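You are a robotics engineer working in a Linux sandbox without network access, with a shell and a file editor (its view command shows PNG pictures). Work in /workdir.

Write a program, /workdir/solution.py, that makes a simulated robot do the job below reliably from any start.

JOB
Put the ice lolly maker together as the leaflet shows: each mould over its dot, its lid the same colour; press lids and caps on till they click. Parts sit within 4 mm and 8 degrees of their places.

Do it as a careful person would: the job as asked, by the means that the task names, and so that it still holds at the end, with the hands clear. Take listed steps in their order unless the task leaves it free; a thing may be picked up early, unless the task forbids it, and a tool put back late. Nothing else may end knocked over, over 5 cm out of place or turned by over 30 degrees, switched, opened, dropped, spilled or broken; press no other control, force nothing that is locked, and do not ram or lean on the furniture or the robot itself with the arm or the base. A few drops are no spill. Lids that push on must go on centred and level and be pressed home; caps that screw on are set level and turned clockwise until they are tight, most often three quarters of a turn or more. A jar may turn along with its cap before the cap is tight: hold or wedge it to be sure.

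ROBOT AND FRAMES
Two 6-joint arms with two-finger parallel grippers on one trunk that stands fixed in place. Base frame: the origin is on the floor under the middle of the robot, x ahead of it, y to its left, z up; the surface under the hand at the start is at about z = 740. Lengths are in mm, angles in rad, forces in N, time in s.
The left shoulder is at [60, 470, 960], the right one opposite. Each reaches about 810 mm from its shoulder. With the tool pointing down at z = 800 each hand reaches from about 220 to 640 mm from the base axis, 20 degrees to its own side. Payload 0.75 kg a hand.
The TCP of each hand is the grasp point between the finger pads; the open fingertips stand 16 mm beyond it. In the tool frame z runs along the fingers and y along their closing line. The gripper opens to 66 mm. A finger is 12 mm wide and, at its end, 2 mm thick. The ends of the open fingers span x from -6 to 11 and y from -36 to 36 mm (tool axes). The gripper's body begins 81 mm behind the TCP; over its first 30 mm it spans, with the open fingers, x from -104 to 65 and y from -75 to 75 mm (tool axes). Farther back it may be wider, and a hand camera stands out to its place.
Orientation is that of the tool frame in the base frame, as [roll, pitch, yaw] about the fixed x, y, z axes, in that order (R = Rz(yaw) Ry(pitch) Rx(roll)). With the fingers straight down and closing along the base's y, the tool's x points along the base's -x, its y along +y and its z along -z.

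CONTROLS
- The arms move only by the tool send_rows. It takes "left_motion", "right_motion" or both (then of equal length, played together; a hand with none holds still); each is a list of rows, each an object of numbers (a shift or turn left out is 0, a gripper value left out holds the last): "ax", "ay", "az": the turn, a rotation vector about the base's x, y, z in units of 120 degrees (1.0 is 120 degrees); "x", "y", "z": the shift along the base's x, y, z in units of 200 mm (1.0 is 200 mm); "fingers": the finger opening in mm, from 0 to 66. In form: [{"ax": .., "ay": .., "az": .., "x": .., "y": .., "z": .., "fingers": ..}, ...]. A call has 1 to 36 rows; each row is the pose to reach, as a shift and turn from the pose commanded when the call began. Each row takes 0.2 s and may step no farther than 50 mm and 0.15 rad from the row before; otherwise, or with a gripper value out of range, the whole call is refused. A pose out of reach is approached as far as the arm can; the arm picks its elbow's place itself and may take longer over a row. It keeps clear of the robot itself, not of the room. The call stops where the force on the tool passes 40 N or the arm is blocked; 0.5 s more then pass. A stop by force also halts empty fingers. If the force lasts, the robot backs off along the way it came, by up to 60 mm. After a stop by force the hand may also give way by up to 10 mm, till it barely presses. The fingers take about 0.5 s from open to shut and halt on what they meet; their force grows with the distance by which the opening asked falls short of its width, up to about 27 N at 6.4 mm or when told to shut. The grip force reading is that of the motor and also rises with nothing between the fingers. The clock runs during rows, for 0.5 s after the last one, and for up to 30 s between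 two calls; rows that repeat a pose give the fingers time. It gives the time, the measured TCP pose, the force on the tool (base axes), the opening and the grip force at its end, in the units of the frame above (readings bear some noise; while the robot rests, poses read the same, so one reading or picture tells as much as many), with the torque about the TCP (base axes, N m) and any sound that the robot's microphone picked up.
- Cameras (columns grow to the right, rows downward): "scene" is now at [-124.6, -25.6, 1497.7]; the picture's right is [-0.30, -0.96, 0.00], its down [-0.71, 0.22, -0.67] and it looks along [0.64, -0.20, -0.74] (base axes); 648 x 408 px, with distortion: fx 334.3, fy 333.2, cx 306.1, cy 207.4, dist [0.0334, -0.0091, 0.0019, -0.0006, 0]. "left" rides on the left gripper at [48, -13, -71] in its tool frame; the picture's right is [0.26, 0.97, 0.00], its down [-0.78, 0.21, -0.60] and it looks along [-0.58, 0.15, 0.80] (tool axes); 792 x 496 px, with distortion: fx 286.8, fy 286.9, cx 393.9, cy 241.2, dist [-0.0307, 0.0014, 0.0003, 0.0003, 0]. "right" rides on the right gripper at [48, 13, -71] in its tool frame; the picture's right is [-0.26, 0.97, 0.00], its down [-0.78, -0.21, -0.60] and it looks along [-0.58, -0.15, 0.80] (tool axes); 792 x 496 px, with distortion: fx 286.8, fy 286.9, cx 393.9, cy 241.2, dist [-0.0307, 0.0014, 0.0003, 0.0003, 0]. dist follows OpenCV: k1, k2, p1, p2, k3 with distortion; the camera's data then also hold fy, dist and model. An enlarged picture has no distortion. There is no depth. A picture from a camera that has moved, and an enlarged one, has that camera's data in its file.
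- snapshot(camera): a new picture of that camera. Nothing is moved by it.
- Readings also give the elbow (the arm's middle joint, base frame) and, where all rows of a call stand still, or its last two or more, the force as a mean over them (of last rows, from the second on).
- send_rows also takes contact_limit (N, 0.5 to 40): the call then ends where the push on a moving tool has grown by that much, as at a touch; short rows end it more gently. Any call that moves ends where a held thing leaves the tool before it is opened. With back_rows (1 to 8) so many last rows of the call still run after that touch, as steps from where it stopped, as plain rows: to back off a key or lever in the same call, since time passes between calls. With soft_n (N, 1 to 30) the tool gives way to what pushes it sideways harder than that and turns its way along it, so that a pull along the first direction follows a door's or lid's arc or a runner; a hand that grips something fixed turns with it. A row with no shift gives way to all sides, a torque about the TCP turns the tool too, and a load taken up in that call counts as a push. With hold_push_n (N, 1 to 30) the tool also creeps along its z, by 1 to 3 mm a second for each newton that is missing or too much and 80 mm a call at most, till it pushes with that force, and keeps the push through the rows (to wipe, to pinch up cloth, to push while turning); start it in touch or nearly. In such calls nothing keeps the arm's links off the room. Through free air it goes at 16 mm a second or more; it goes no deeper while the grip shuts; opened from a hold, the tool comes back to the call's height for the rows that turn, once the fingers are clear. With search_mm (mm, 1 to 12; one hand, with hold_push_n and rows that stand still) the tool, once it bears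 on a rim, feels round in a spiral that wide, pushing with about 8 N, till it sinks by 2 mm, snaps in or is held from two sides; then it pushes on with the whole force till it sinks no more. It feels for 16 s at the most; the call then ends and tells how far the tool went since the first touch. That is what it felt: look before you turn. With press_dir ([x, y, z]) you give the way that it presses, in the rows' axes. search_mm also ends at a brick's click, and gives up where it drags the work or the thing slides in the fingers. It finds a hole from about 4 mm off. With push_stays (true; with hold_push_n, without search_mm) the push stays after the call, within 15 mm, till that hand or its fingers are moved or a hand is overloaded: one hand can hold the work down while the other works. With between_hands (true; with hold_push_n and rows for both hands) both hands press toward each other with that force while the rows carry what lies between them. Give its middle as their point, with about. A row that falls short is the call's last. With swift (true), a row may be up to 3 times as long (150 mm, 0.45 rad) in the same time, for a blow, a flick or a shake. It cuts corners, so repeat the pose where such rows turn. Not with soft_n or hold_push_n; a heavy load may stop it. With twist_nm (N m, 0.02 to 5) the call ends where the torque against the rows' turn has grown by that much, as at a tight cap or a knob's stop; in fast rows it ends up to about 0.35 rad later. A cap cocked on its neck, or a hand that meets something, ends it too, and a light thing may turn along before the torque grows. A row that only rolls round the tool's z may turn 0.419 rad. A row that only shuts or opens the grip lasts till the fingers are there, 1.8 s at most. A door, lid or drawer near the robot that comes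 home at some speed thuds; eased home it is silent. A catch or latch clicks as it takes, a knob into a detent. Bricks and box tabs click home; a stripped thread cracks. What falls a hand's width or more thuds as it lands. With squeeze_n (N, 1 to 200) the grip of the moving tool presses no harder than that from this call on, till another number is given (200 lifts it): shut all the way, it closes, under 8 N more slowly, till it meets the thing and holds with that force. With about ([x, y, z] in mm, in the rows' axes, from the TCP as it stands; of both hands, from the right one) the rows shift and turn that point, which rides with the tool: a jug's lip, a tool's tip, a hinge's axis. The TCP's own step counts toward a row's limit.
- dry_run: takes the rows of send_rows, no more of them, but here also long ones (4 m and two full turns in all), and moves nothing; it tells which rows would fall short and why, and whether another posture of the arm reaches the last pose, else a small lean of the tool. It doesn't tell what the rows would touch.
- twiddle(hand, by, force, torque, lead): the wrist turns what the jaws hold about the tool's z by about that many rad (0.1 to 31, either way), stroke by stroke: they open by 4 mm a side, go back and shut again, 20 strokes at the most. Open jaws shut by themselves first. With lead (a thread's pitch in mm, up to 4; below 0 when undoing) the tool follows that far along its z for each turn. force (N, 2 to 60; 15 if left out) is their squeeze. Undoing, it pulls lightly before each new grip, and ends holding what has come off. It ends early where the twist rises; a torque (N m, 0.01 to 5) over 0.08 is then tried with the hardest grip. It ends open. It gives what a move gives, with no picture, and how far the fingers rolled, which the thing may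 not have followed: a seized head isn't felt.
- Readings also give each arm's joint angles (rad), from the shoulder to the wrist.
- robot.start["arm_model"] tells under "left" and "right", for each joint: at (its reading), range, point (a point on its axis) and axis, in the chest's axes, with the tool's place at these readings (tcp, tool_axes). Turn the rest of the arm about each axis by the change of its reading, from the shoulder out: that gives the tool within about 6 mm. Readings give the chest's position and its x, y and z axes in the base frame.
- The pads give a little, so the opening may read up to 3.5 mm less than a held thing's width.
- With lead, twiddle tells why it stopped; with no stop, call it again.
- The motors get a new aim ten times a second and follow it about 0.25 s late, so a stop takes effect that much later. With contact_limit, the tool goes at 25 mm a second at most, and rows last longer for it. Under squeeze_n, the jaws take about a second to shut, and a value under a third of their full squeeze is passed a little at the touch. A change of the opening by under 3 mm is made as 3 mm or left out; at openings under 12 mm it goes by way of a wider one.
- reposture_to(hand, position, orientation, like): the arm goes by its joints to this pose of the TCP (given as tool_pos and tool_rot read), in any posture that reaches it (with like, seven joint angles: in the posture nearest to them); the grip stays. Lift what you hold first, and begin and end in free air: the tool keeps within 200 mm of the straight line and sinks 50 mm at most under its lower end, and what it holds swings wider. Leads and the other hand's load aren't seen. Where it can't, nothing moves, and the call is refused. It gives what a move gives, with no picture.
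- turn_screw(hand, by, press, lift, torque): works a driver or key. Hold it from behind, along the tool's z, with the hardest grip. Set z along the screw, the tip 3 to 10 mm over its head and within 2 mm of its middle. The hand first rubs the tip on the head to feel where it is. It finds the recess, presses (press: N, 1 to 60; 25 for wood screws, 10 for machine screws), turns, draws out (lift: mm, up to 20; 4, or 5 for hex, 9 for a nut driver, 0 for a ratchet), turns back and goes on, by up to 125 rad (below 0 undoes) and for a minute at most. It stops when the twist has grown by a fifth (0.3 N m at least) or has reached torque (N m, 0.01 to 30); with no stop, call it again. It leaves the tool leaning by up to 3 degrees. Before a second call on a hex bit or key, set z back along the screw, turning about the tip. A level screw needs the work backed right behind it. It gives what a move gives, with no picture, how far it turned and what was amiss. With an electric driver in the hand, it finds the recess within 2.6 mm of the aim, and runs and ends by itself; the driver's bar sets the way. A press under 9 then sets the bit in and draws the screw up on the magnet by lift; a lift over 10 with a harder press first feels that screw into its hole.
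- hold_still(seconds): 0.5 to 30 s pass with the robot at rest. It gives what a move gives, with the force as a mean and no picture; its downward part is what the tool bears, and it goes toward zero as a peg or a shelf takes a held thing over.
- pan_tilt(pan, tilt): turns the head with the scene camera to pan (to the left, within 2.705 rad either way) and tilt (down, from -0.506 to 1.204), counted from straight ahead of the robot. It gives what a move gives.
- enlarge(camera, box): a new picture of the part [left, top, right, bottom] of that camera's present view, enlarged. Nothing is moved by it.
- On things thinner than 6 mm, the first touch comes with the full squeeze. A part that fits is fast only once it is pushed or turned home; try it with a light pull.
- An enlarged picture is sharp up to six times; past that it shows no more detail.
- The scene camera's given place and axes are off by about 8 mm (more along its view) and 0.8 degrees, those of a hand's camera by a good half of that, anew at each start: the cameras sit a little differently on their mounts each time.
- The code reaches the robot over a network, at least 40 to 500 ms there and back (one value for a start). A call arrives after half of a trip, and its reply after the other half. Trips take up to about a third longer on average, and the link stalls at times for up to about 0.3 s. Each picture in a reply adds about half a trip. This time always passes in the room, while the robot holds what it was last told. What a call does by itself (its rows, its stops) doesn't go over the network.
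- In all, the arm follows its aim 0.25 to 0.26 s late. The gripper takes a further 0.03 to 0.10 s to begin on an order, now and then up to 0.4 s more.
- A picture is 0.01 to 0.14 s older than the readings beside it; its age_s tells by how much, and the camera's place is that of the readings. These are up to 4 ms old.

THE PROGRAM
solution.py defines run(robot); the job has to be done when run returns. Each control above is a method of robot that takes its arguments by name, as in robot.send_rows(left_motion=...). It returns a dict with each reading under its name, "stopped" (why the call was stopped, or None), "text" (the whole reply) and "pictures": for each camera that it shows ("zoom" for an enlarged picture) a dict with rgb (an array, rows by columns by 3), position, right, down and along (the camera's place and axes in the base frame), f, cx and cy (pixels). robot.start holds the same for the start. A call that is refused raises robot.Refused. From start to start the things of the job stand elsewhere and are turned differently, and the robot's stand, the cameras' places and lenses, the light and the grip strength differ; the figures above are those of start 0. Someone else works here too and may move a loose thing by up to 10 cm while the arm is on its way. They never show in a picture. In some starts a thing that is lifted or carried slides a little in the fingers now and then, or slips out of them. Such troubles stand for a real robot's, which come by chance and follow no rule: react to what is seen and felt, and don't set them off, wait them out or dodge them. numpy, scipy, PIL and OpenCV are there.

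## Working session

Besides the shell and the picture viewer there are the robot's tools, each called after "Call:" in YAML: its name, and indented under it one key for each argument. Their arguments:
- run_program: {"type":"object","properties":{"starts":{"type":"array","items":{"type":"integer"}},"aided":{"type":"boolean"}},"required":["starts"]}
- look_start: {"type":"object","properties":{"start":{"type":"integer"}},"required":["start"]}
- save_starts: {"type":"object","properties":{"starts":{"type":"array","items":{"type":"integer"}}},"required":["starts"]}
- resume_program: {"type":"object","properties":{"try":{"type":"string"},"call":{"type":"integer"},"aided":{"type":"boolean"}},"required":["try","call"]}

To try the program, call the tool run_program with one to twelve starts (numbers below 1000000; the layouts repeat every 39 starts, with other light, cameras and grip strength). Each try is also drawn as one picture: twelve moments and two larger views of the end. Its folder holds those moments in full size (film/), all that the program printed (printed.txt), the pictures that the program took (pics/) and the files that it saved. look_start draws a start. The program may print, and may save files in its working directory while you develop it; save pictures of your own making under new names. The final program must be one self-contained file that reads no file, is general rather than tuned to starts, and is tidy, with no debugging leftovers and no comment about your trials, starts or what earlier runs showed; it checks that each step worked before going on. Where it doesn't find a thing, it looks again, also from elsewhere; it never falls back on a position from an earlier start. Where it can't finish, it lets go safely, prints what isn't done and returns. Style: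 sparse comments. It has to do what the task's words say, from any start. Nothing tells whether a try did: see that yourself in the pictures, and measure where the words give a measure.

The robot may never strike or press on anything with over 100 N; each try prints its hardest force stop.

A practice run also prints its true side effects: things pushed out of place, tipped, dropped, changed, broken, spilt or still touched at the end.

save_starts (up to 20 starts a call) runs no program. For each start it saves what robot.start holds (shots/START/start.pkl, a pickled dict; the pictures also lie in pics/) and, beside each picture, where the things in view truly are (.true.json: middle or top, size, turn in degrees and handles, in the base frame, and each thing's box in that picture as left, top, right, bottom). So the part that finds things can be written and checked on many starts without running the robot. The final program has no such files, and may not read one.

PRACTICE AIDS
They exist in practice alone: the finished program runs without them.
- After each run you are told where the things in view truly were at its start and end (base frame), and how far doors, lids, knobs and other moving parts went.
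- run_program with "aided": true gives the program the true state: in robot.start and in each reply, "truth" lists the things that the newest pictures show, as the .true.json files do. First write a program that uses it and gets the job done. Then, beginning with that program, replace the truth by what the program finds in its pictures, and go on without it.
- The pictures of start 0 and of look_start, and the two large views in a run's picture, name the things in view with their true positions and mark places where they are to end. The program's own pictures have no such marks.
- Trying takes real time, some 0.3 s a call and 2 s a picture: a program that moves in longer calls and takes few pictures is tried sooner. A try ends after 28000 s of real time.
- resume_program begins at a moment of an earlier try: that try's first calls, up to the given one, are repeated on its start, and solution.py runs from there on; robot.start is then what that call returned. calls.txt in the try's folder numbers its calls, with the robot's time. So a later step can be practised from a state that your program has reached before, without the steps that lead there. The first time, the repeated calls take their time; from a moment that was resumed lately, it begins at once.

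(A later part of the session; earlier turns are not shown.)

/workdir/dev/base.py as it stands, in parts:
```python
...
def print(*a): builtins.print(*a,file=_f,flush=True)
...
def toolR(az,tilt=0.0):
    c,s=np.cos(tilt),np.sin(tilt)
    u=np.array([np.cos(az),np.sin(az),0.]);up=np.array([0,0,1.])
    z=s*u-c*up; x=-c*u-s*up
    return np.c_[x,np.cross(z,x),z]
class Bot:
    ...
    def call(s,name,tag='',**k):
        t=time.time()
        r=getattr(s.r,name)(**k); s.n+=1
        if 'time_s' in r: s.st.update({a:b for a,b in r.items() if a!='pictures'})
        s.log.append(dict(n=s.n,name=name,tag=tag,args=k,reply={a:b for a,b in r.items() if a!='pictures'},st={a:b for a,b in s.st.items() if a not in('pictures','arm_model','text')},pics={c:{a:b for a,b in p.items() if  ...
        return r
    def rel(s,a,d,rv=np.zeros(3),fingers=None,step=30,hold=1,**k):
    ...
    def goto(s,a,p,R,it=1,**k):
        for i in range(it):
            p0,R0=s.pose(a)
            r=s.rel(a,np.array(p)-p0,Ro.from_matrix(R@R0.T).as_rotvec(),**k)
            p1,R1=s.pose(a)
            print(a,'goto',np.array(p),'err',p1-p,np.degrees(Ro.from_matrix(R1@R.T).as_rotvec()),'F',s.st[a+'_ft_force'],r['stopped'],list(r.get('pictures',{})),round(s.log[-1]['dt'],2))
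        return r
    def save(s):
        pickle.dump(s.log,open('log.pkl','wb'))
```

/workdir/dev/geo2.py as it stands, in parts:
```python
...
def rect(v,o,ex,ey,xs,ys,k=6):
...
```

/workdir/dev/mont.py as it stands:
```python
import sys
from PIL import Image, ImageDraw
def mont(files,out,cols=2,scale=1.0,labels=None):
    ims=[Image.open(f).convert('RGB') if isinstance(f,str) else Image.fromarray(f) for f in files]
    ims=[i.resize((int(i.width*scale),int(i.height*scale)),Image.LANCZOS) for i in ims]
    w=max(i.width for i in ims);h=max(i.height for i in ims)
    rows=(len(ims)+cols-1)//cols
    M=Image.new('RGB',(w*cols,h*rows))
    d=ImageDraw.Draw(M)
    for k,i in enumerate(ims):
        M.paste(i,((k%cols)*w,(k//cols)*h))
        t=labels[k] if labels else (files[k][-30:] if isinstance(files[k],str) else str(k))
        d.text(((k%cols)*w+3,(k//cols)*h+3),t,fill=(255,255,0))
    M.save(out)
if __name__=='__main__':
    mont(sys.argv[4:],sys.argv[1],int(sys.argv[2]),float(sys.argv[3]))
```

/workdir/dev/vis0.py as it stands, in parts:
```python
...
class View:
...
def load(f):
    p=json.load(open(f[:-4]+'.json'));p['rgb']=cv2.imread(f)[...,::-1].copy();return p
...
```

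View /workdir/v/a.png

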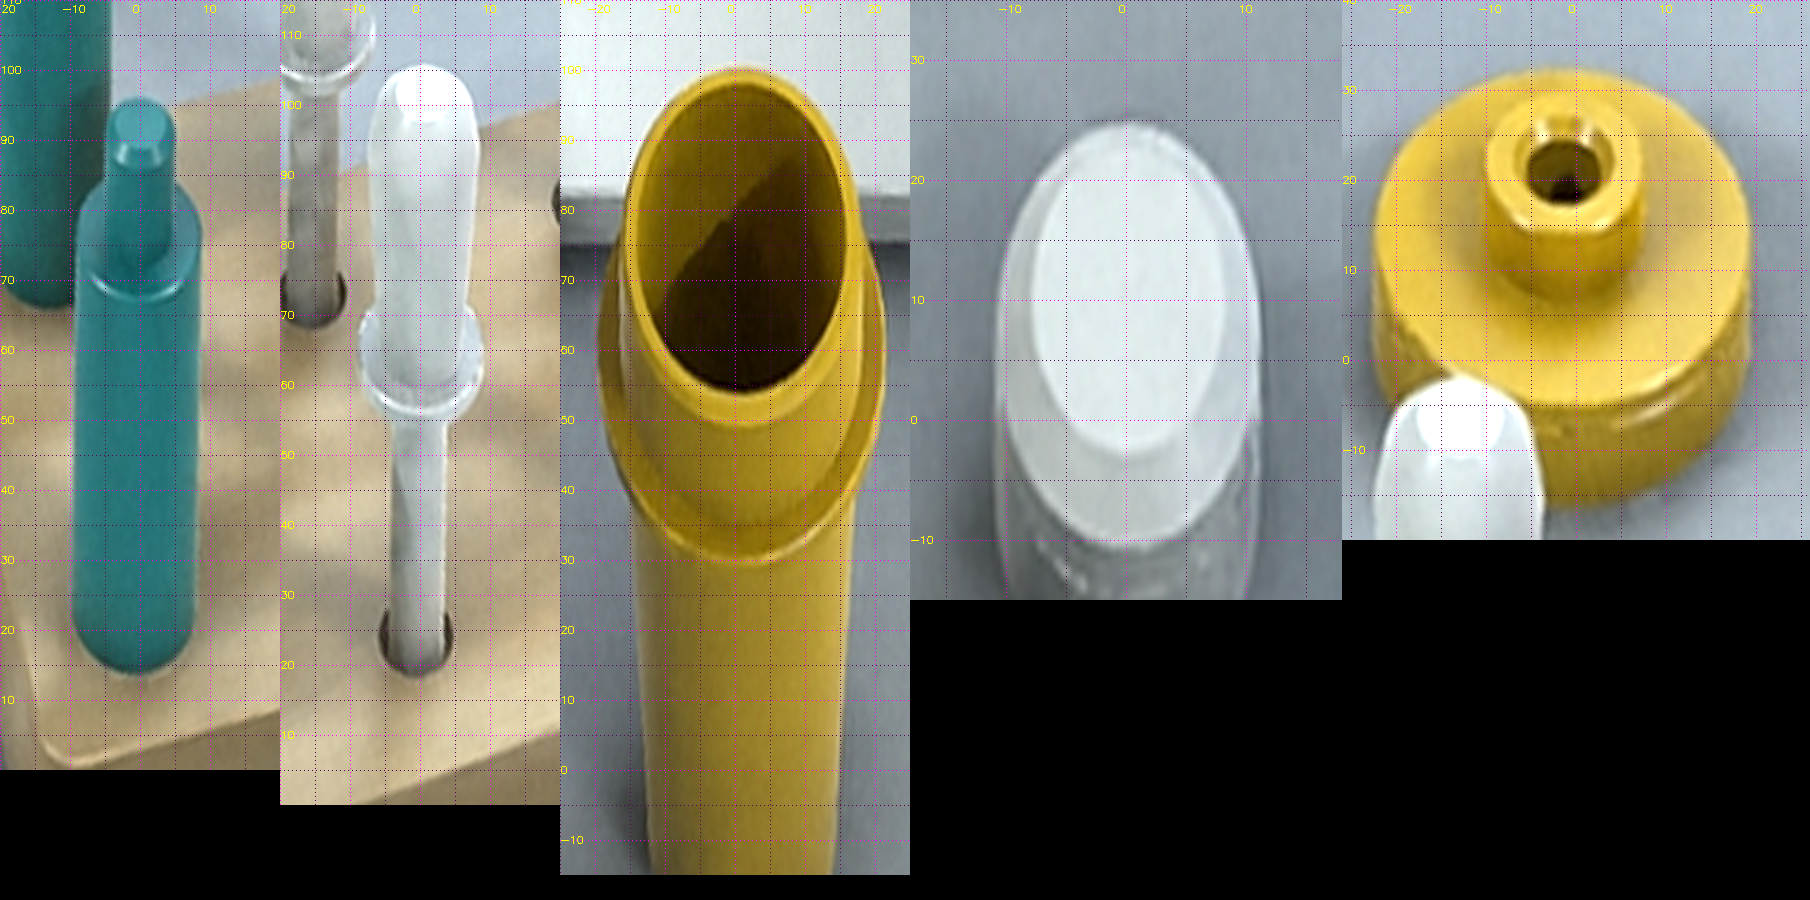

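View /workdir/v/b.png

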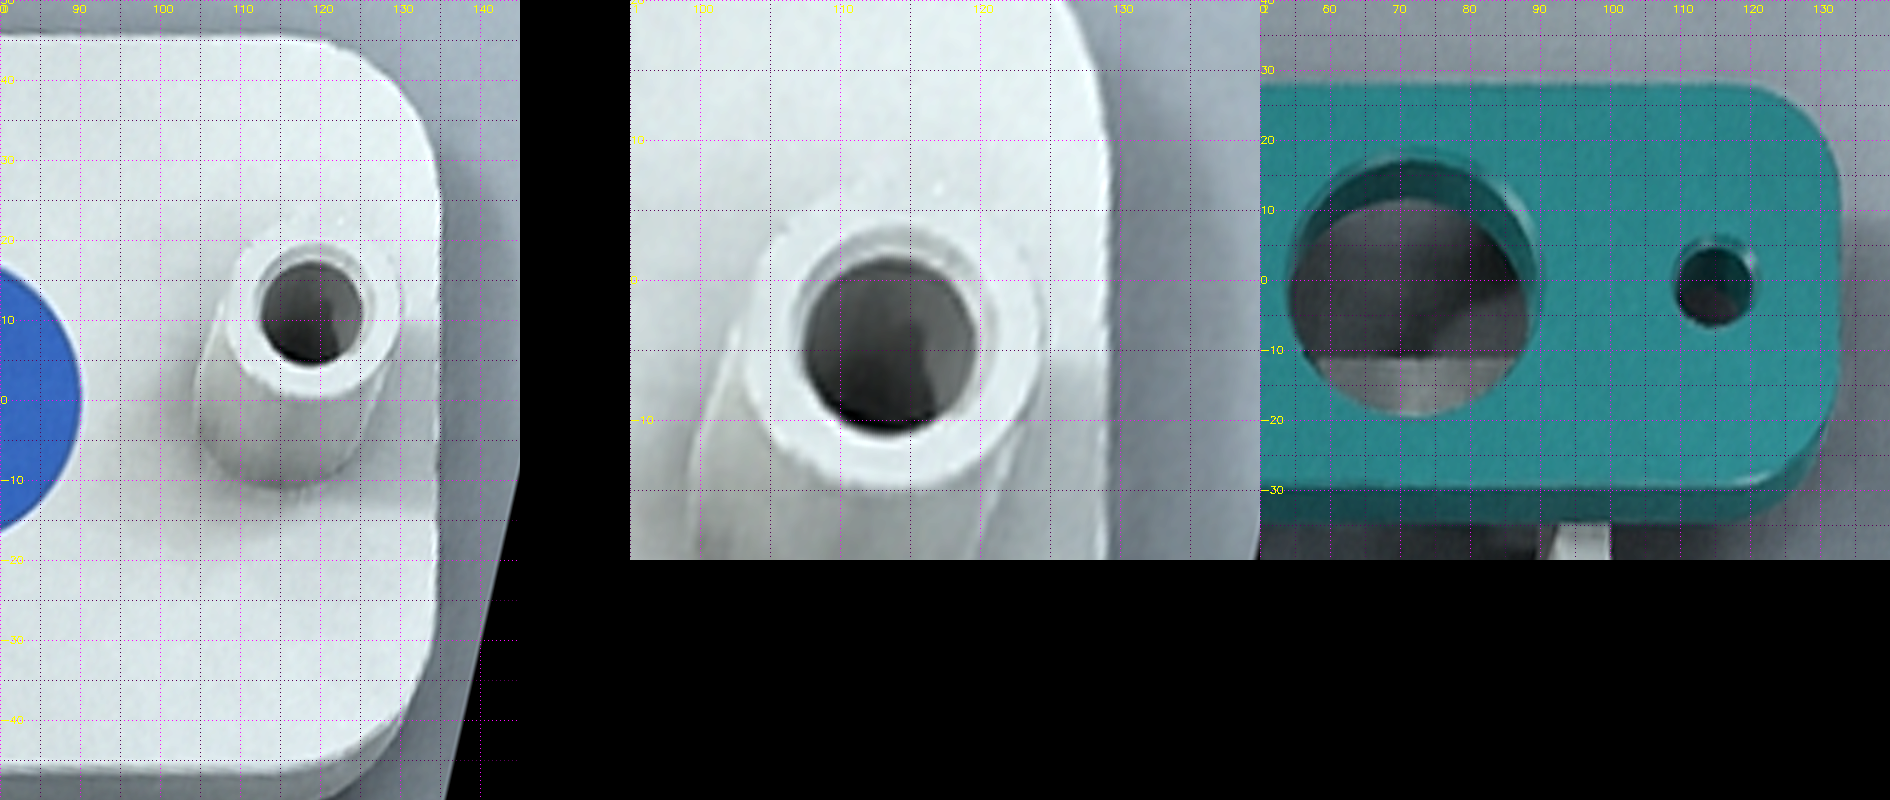

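```bash
cd /workdir; cat > dev/reach.py <<'E'
import json,numpy as np
def tilt(p,sg,lim=592):
    d=np.hypot(p[0]-60,p[1]+470*sg)
    for t in range(0,90):
        a=np.radians(t)
        if np.hypot(d-200*np.sin(a),p[2]+200*np.cos(a)-960)<lim: return t
    return 99
for s in range(20):
    th={}
    for c in('scene','left','right'):
        for t in json.load(open(f'shots/{s}/pics/000_{c}.true.json'))['things']: th[(t['name'],tuple(t['centre']))]=t
    T=list(th.values());b=[t for t in T if 'base' in t['name']][0];a=np.radians(b['yaw']);e=np.array([np.cos(a),np.sin(a),0])
    if e[1]>0:e=-e
    c=np.array(b['centre']);at=lambda x,z:(c+e*x)*[1,1,0]+[0,0,z]
    f=lambda p:f'{tilt(p,-1):2d}/{tilt(p,1):2d}'
    g=lambda n,z:' '.join(f(np.r_[t['centre'][:2],z]) for t in T if t['name'].endswith(n))
    print(s,'sockL',f(at(-115,810)),'sockR',f(at(115,810)),'mid',f(at(0,825)),'farL',f(at(-72,850)),'farR',f(at(72,835)),'| plate',g('plate',765),'| post',g('post',810),'| mould',g('mould',820),'| cap',g('cap',755))
E
python3 dev/reach.py
```

```text
0 sockL  0/20 sockR 33/ 0 mid  3/ 0 farL  0/11 farR 21/ 0 | plate 25/21 | post 99/ 0 99/ 0 | mould  0/67  0/ 0  0/99  0/45 | cap  0/ 0  0/18
1 sockL  0/18 sockR 42/ 0 mid 13/ 0 farL  0/ 8 farR 30/ 0 | plate 41/10 | post 99/ 0 99/ 0 | mould  0/99  0/ 0  0/59  0/60 | cap  0/99  0/14
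2 sockL  0/39 sockR 37/ 0 mid 13/ 8 farL  2/27 farR 28/ 0 | plate 42/38 | post 99/ 0 99/ 0 | mould  0/99  0/99  0/99  0/24 | cap  0/ 6  0/ 0
3 sockL 16/12 sockR 99/ 0 mid 45/ 0 farL 26/ 4 farR 99/ 0 | plate 99/17 | post 99/ 0 99/ 0 | mould  0/21 50/99 26/99  0/99 | cap 65/ 0 15/ 0
4 sockL  0/11 sockR 50/ 0 mid 17/ 0 farL  1/ 3 farR 36/ 0 | plate 72/ 2 | post 99/ 0 99/ 0 | mould 10/99  0/43  0/99  7/99 | cap  0/41 56/ 0
5 sockL  2/ 3 sockR 99/ 0 mid 30/ 0 farL 13/ 0 farR 53/ 0 | plate 99/ 0 | post 99/ 0 99/ 0 | mould  0/ 0 14/44  5/99  0/19 | cap  0/ 0  0/15
6 sockL 11/30 sockR 99/ 0 mid 38/ 8 farL 21/22 farR 64/ 0 | plate 99/33 | post 99/ 0 99/ 6 | mould  0/99  4/72  0/35  0/99 | cap  0/ 0  0/34
7 sockL  0/46 sockR 34/ 0 mid  8/15 farL  0/34 farR 24/ 0 | plate 31/48 | post 99/ 0 99/ 0 | mould  0/99  0/99  0/28  0/99 | cap  0/99  0/13
8 sockL  0/33 sockR 44/ 0 mid 15/ 7 farL  0/23 farR 32/ 0 | plate 25/41 | post 99/ 0 99/ 0 | mould 25/99  0/70  0/99  0/99 | cap 10/ 0  0/40
9 sockL  0/32 sockR 31/ 0 mid  4/ 4 farL  0/22 farR 21/ 0 | plate 24/27 | post 99/ 0 99/ 0 | mould  0/99  0/29  0/75  0/ 4 | cap  3/ 0 51/ 0
10 sockL  0/37 sockR 17/ 0 mid  0/ 8 farL  0/26 farR  7/ 0 | plate 35/19 | post 99/ 0 99/ 0 | mould  0/99  0/ 0  2/99  0/99 | cap  0/ 0  0/99
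11 sockL  0/10 sockR 53/ 0 mid 18/ 0 farL  1/ 2 farR 37/ 0 | plate 49/ 5 | post 99/ 0 99/ 0 | mould  0/25  0/79  0/99  0/ 0 | cap  0/99  0/59
12 sockL  0/35 sockR 47/ 0 mid 18/ 7 farL  5/24 farR 35/ 0 | plate 41/54 | post 99/ 0 99/ 0 | mould  0/ 0 14/99  0/99  0/54 | cap  0/17 53/ 0
13 sockL  0/54 sockR 28/ 0 mid  4/19 farL  0/39 farR 19/ 3 | plate 33/39 | post 54/ 0 76/ 0 | mould  0/62  0/99  0/ 0  0/99 | cap 99/ 0  0/ 4
14 sockL  0/35 sockR 43/ 0 mid 11/11 farL  0/26 farR 30/ 0 | plate 53/41 | post 99/ 0 99/ 0 | mould  0/99  0/99  0/ 0  0/99 | cap 39/ 0 99/ 0
15 sockL  0/21 sockR 41/ 0 mid 11/ 0 farL  0/12 farR 29/ 0 | plate 36/12 | post 99/ 0 99/ 0 | mould  0/51  3/99  0/ 0  0/99 | cap  0/63 99/ 0
16 sockL  3/31 sockR 99/ 0 mid 30/ 9 farL 14/23 farR 53/ 0 | plate 99/38 | post 99/ 0 99/ 0 | mould  0/73 12/99  0/75  0/46 | cap 31/ 0 99/31
17 sockL  0/19 sockR 45/ 0 mid 16/ 0 farL  2/10 farR 33/ 0 | plate 40/17 | post 99/ 0 99/ 0 | mould  0/99  0/53  0/99  0/23 | cap 10/99  0/ 0
18 sockL  1/11 sockR 99/ 0 mid 29/ 0 farL 12/ 3 farR 51/ 0 | plate 61/32 | post 99/ 0 99/ 0 | mould  0/62  0/ 8  0/ 0  0/32 | cap  0/57 99/ 0
19 sockL  0/17 sockR 45/ 0 mid 13/ 0 farL  0/ 9 farR 32/ 0 | plate 34/25 | post 99/ 0 99/ 0 | mould  0/ 0  0/25  0/47  0/99 | cap  0/ 0 99/ 0
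```

```bash
cd /workdir; cat dev/base.py > solution.py; cat >> solution.py <<'E'
def run(robot):
    b=Bot(robot)
    rad=np.radians
    b.goto('left',[300,420,1000],toolR(rad(-10)))
    for a,sg in(('right',1),('left',-1)):
        b.goto(a,[330,-100*sg,900],toolR(rad(50*sg),0),it=2)
        for o in(66,50,36,18,8,0,66):
            b.rel(a,[0,0,0],fingers=o,hold=4)
            b.call('snapshot',camera=a);print(a,o,b.st[a+'_opening'],b.st[a+'_grasp_force'])
        if a=='right':
            b.call('pan_tilt',pan=0.0,tilt=0.93)
            c=np.array([-127,0,1489.]);d=np.array([.6,0,-.8]);e=np.array([-.8,0,-.6])
            p=c+d*660+e*50
            for R in(np.c_[e,np.cross([0,1,0],e),[0,1,0]],np.c_[-d,np.cross([0,1,0],-d),[0,1,0]],np.c_[d,np.cross([0,1,0],d),[0,1,0]]):
                b.goto(a,p+[0,60,0],R,it=2,fingers=40)
                b.call('enlarge',camera='scene',box=[250,170,440,290])
            b.goto(a,p+[0,60,0],np.c_[e,np.cross([0,1,0],e),[0,1,0]])
        b.goto(a,[300,-420*sg,1000],toolR(rad(10*sg)))
    b.save()
E
```

```text
(no output)
```

Call:
run_program:
  starts: [0]
  aided: true

```text
start 0: the program ran to its end; ended at 69 s after 46 calls; force stops 0; side effects: none; picture: runs/006_start0/film.png
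truly, at the start (base frame, mm): lolly stand base middle [404.0, -16.0, 754.0], turned -83.0 degrees; mould plate middle [536.0, -10.0, 757.0], turned -85.0 degrees; stand post middle [445.0, -245.0, 793.0], turned -97.0 degrees; stand post middle [495.0, -251.0, 793.0], turned -97.0 degrees; red lolly mould middle [439.0, 203.0, 784.0], turned -131.0 degrees; lolly stick middle [439.0, -289.0, 795.0], turned -97.0 degrees; yellow lolly mould middle [298.0, 44.0, 784.0], turned 167.0 degrees; lolly stick middle [434.0, -334.0, 795.0], turned -97.0 degrees; green lolly mould middle [512.0, 207.0, 784.0], turned 94.0 degrees; lolly stick middle [489.0, -296.0, 795.0], turned -97.0 degrees; blue lolly mould middle [307.0, 220.0, 784.0], turned -66.0 degrees; lolly stick middle [483.0, -340.0, 795.0], turned -97.0 degrees; post cap middle [307.0, -62.0, 748.0], turned -80.0 degrees; post cap middle [258.0, 150.0, 748.0], turned -128.0 degrees; red mould lid middle [278.0, -342.0, 750.0], turned -144.0 degrees; yellow mould lid middle [595.0, -358.0, 750.0], turned 102.0 degrees
truly, at the end (base frame, mm): lolly stand base middle [404.0, -16.0, 754.0], turned -83.0 degrees; mould plate middle [536.0, -10.0, 757.0], turned -85.0 degrees; stand post middle [445.0, -245.0, 793.0], turned -97.0 degrees; stand post middle [495.0, -251.0, 793.0], turned -97.0 degrees; red lolly mould middle [439.0, 203.0, 784.0], turned -131.0 degrees; lolly stick middle [439.0, -289.0, 795.0], turned -97.0 degrees; yellow lolly mould middle [298.0, 44.0, 784.0], turned 167.0 degrees; lolly stick middle [434.0, -334.0, 795.0], turned -97.0 degrees; green lolly mould middle [512.0, 207.0, 784.0], turned 94.0 degrees; lolly stick middle [489.0, -296.0, 795.0], turned -97.0 degrees; blue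 lolly mould middle [307.0, 220.0, 784.0], turned -66.0 degrees; lolly stick middle [483.0, -340.0, 795.0], turned -97.0 degrees; post cap middle [307.0, -62.0, 748.0], turned -80.0 degrees; post cap middle [258.0, 150.0, 748.0], turned -128.0 degrees; red mould lid middle [278.0, -342.0, 750.0], turned -144.0 degrees; yellow mould lid middle [595.0, -358.0, 750.0], turned 102.0 degrees
```

```bash
cd /workdir; R=$(ls -d runs/* | tail -1); cat $R/log.txt | cut -c1-150; ls $R/pics/*png | xargs -n1 basename | tr '\n' ' '; python3 dev/mont.py v/a.png 3 0.8 $(ls $R/pics/*_right.png | tail -n +2| head -6) $R/pics/*zoom.png
```

```text
left goto [ 300  420 1000] err [-0.3 -0.5  3.1] [-0.64  0.52  0.23] F [9.1, -2.6, 2.5] None [] 0.98
right goto [ 330 -100  900] err [1.3 0.3 5.2] [ 0.42  0.67 -0.52] F [0.9, 0.7, 4.9] None [] 0.83
right goto [ 330 -100  900] err [-0.9 -0.1 -0.3] [0.31 0.01 0.34] F [1.5, 1.6, 4.2] None [] 0.65
right 66 65.9 0.0
right 50 50.0 0.2
right 36 35.9 0.1
right 18 18.1 0.2
right 8 8.0 0.0
right 0 0.0 21.9
right 66 65.7 0.0
right goto [229.  60. 931.] err [ 1.9 -1.2 -1.2] [-0.79  0.49 -0.62] F [-3.4, -7.3, 6.3] None [] 1.23
right goto [229.  60. 931.] err [ 0.7 -0.5  0.2] [-0.01  0.09 -0.33] F [-1.9, -5.7, 4.4] None [] 0.65
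right goto [229.  60. 931.] err [ 0.1  1.7 -4.4] [-1.22 -0.21 -1.4 ] F [1.3, 1.7, -0.7] None [] 1.37
right goto [229.  60. 931.] err [-2.7  0.6 -0.9] [-0.18  0.38  0.03] F [0.1, 2.3, -1.9] None [] 0.64
right goto [229.  60. 931.] err [-0.7 -1.7 -8.4] [-3.96  0.16  0.07] F [0.0, 0.2, -7.9] None [] 2.23
right goto [229.  60. 931.] err [0.4 0.3 8.8] [ 0.62 -0.3  -0.01] F [-0.7, -2.6, 2.0] None [] 0.68
right goto [229.  60. 931.] err [ 2.   1.1 10.5] [  0.3  -73.84  -1.55] F [1.8, 2.7, 1.8] None [] 0.58
right goto [ 300 -420 1000] err [-67.5 462.6 -65.3] [ 60.99 -75.6   72.76] F [3.8, 8.1, -9.1] None [] 0.45
left goto [330 100 900] err [-1.1  1.7 -3.5] [0.16 0.25 0.  ] F [-6.8, 9.3, -1.3] None [] 1.21
left goto [330 100 900] err [ 0.   0.9 -1.1] [ 0.15  0.17 -0.11] F [-7.3, 8.5, -1.3] None [] 0.63
left 66 65.9 0.1
left 50 50.0 0.1
left 36 35.9 0.0
left 18 18.1 0.0
left 8 8.0 0.0
left 0 0.0 21.3
left 66 65.9 0.0
left goto [ 300  420 1000] err [ 3.8 -3.6  5.1] [ 0.05 -0.24 -0.29] F [7.4, -2.5, 1.3] None [] 1.23
000_left.png 000_right.png 000_scene.png 006_right.png 009_right.png 011_right.png 013_right.png 016_right.png 018_right.png 020_right.png 026_zoom.png 030_zoom.png 034_zoom.png 041_left.png 044_left.png 046_left.png 048_left.png 051_left.png 053_left.png 055_left.png 
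```

View /workdir/v/a.png

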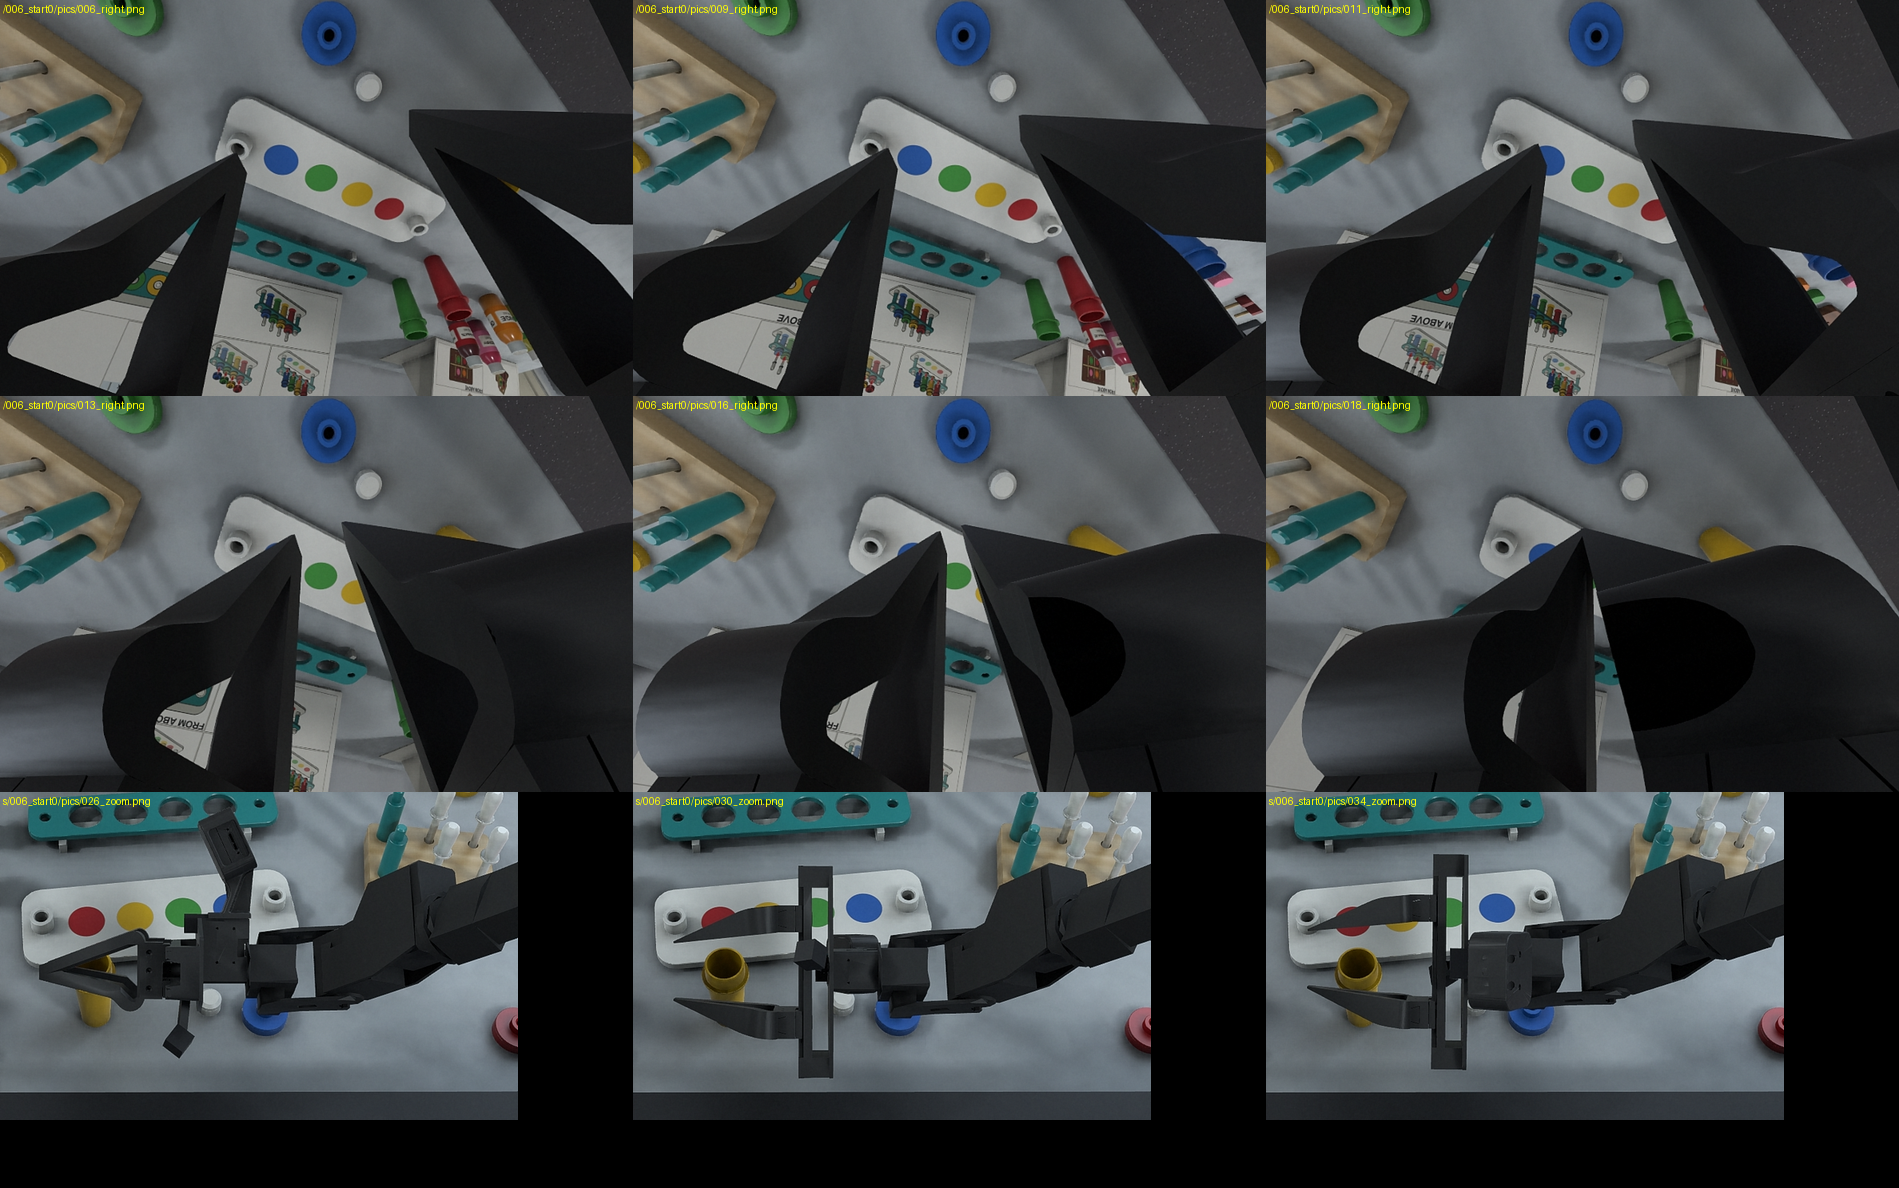

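```bash
cd /workdir; cat > dev/geo3.py <<'E'
import sys;sys.path.insert(0,'dev')
from geo2 import *
L=pickle.load(open('runs/006_start0/log.pkl','rb'))
for e in L[25:29]:
    if e['name']=='send_rows':print(e['reply']['stopped'],[l for l in e['reply']['text'].split('\n') if not l.startswith(('left_','chest','head','right_ft','right_mom','right_op','right_gr','right_el'))])
E_=[e for e in L if e['name']=='enlarge']
ims=[]
for e,f,ax,px in zip(E_[:2],('026','030'),(0,1),([49,228],[52,222])):
    v=View(load(f'runs/006_start0/pics/{f}_zoom.png'));s=e['st']
    R=Ro.from_euler('xyz',s['right_tool_rot']).as_matrix();p=np.array(s['right_tool_pos'])+[0,0,-12]
    tip=p+16*R[:,2];d=v.ray([px])[0];tip2=v.c+d*((tip-v.c)@d);print(tip2-tip)
    ims.append(rect(v,tip2-16*R[:,2],-R[:,2],-R[:,ax] if ax==0 else R[:,ax],(-20,230),(-85,120) if ax==0 else (-85,85),4))
mont(ims,'v/a.png',2,1)
E
python3 dev/geo3.py
```

```text
(442, np.float64(0.46257805760717985)) [-19.98  -8.06 -24.44] [-0.23 -2.12  0.17]
None ['time_s: 41.8', 'right_tool_pos: [229.4, 60.3, 939.8]', 'right_tool_rot: [-1.553, 0.922, 0.014]', 'right_joint angles: [1.096, 0.538, 0.0, 2.016, 2.592, 1.063, 2.787]', "right joints allow a turn about the tool's z of: [0.175, -5.76]"]
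None ['time_s: 43.5', 'right_tool_pos: [231.0, 61.1, 941.5]', 'right_tool_rot: [-1.517, 1.209, 0.033]', 'right_joint angles: [1.103, 0.538, 0.0, 2.014, 2.62, 1.065, 3.06]', 'right hand out of reach, approached as far as the arm can: row 3 (row 3: joint 6 at its end (1 is at the shoulder); short by 1.0 mm and 0.07 rad)', "right joints allow a turn about the tool's z of: [0.0, -6.109]"]
None ['time_s: 44.5', 'right_tool_pos: [232.5, 42.6, 934.7]', 'right_tool_rot: [-1.655, 1.256, -0.154]', 'right_joint angles: [1.105, 0.494, 0.0, 2.1, 2.686, 1.042, 3.06]', 'right hand out of reach, approached as far as the arm can: row 1 (row 1: joint 6 at its end (1 is at the shoulder); short by 10.0 mm and 0.052 rad)', "right joints allow a turn about the tool's z of: [0.0, -6.109]"]
[-3.72  7.4  -1.22]
[2.49 4.52 2.2 ]
```

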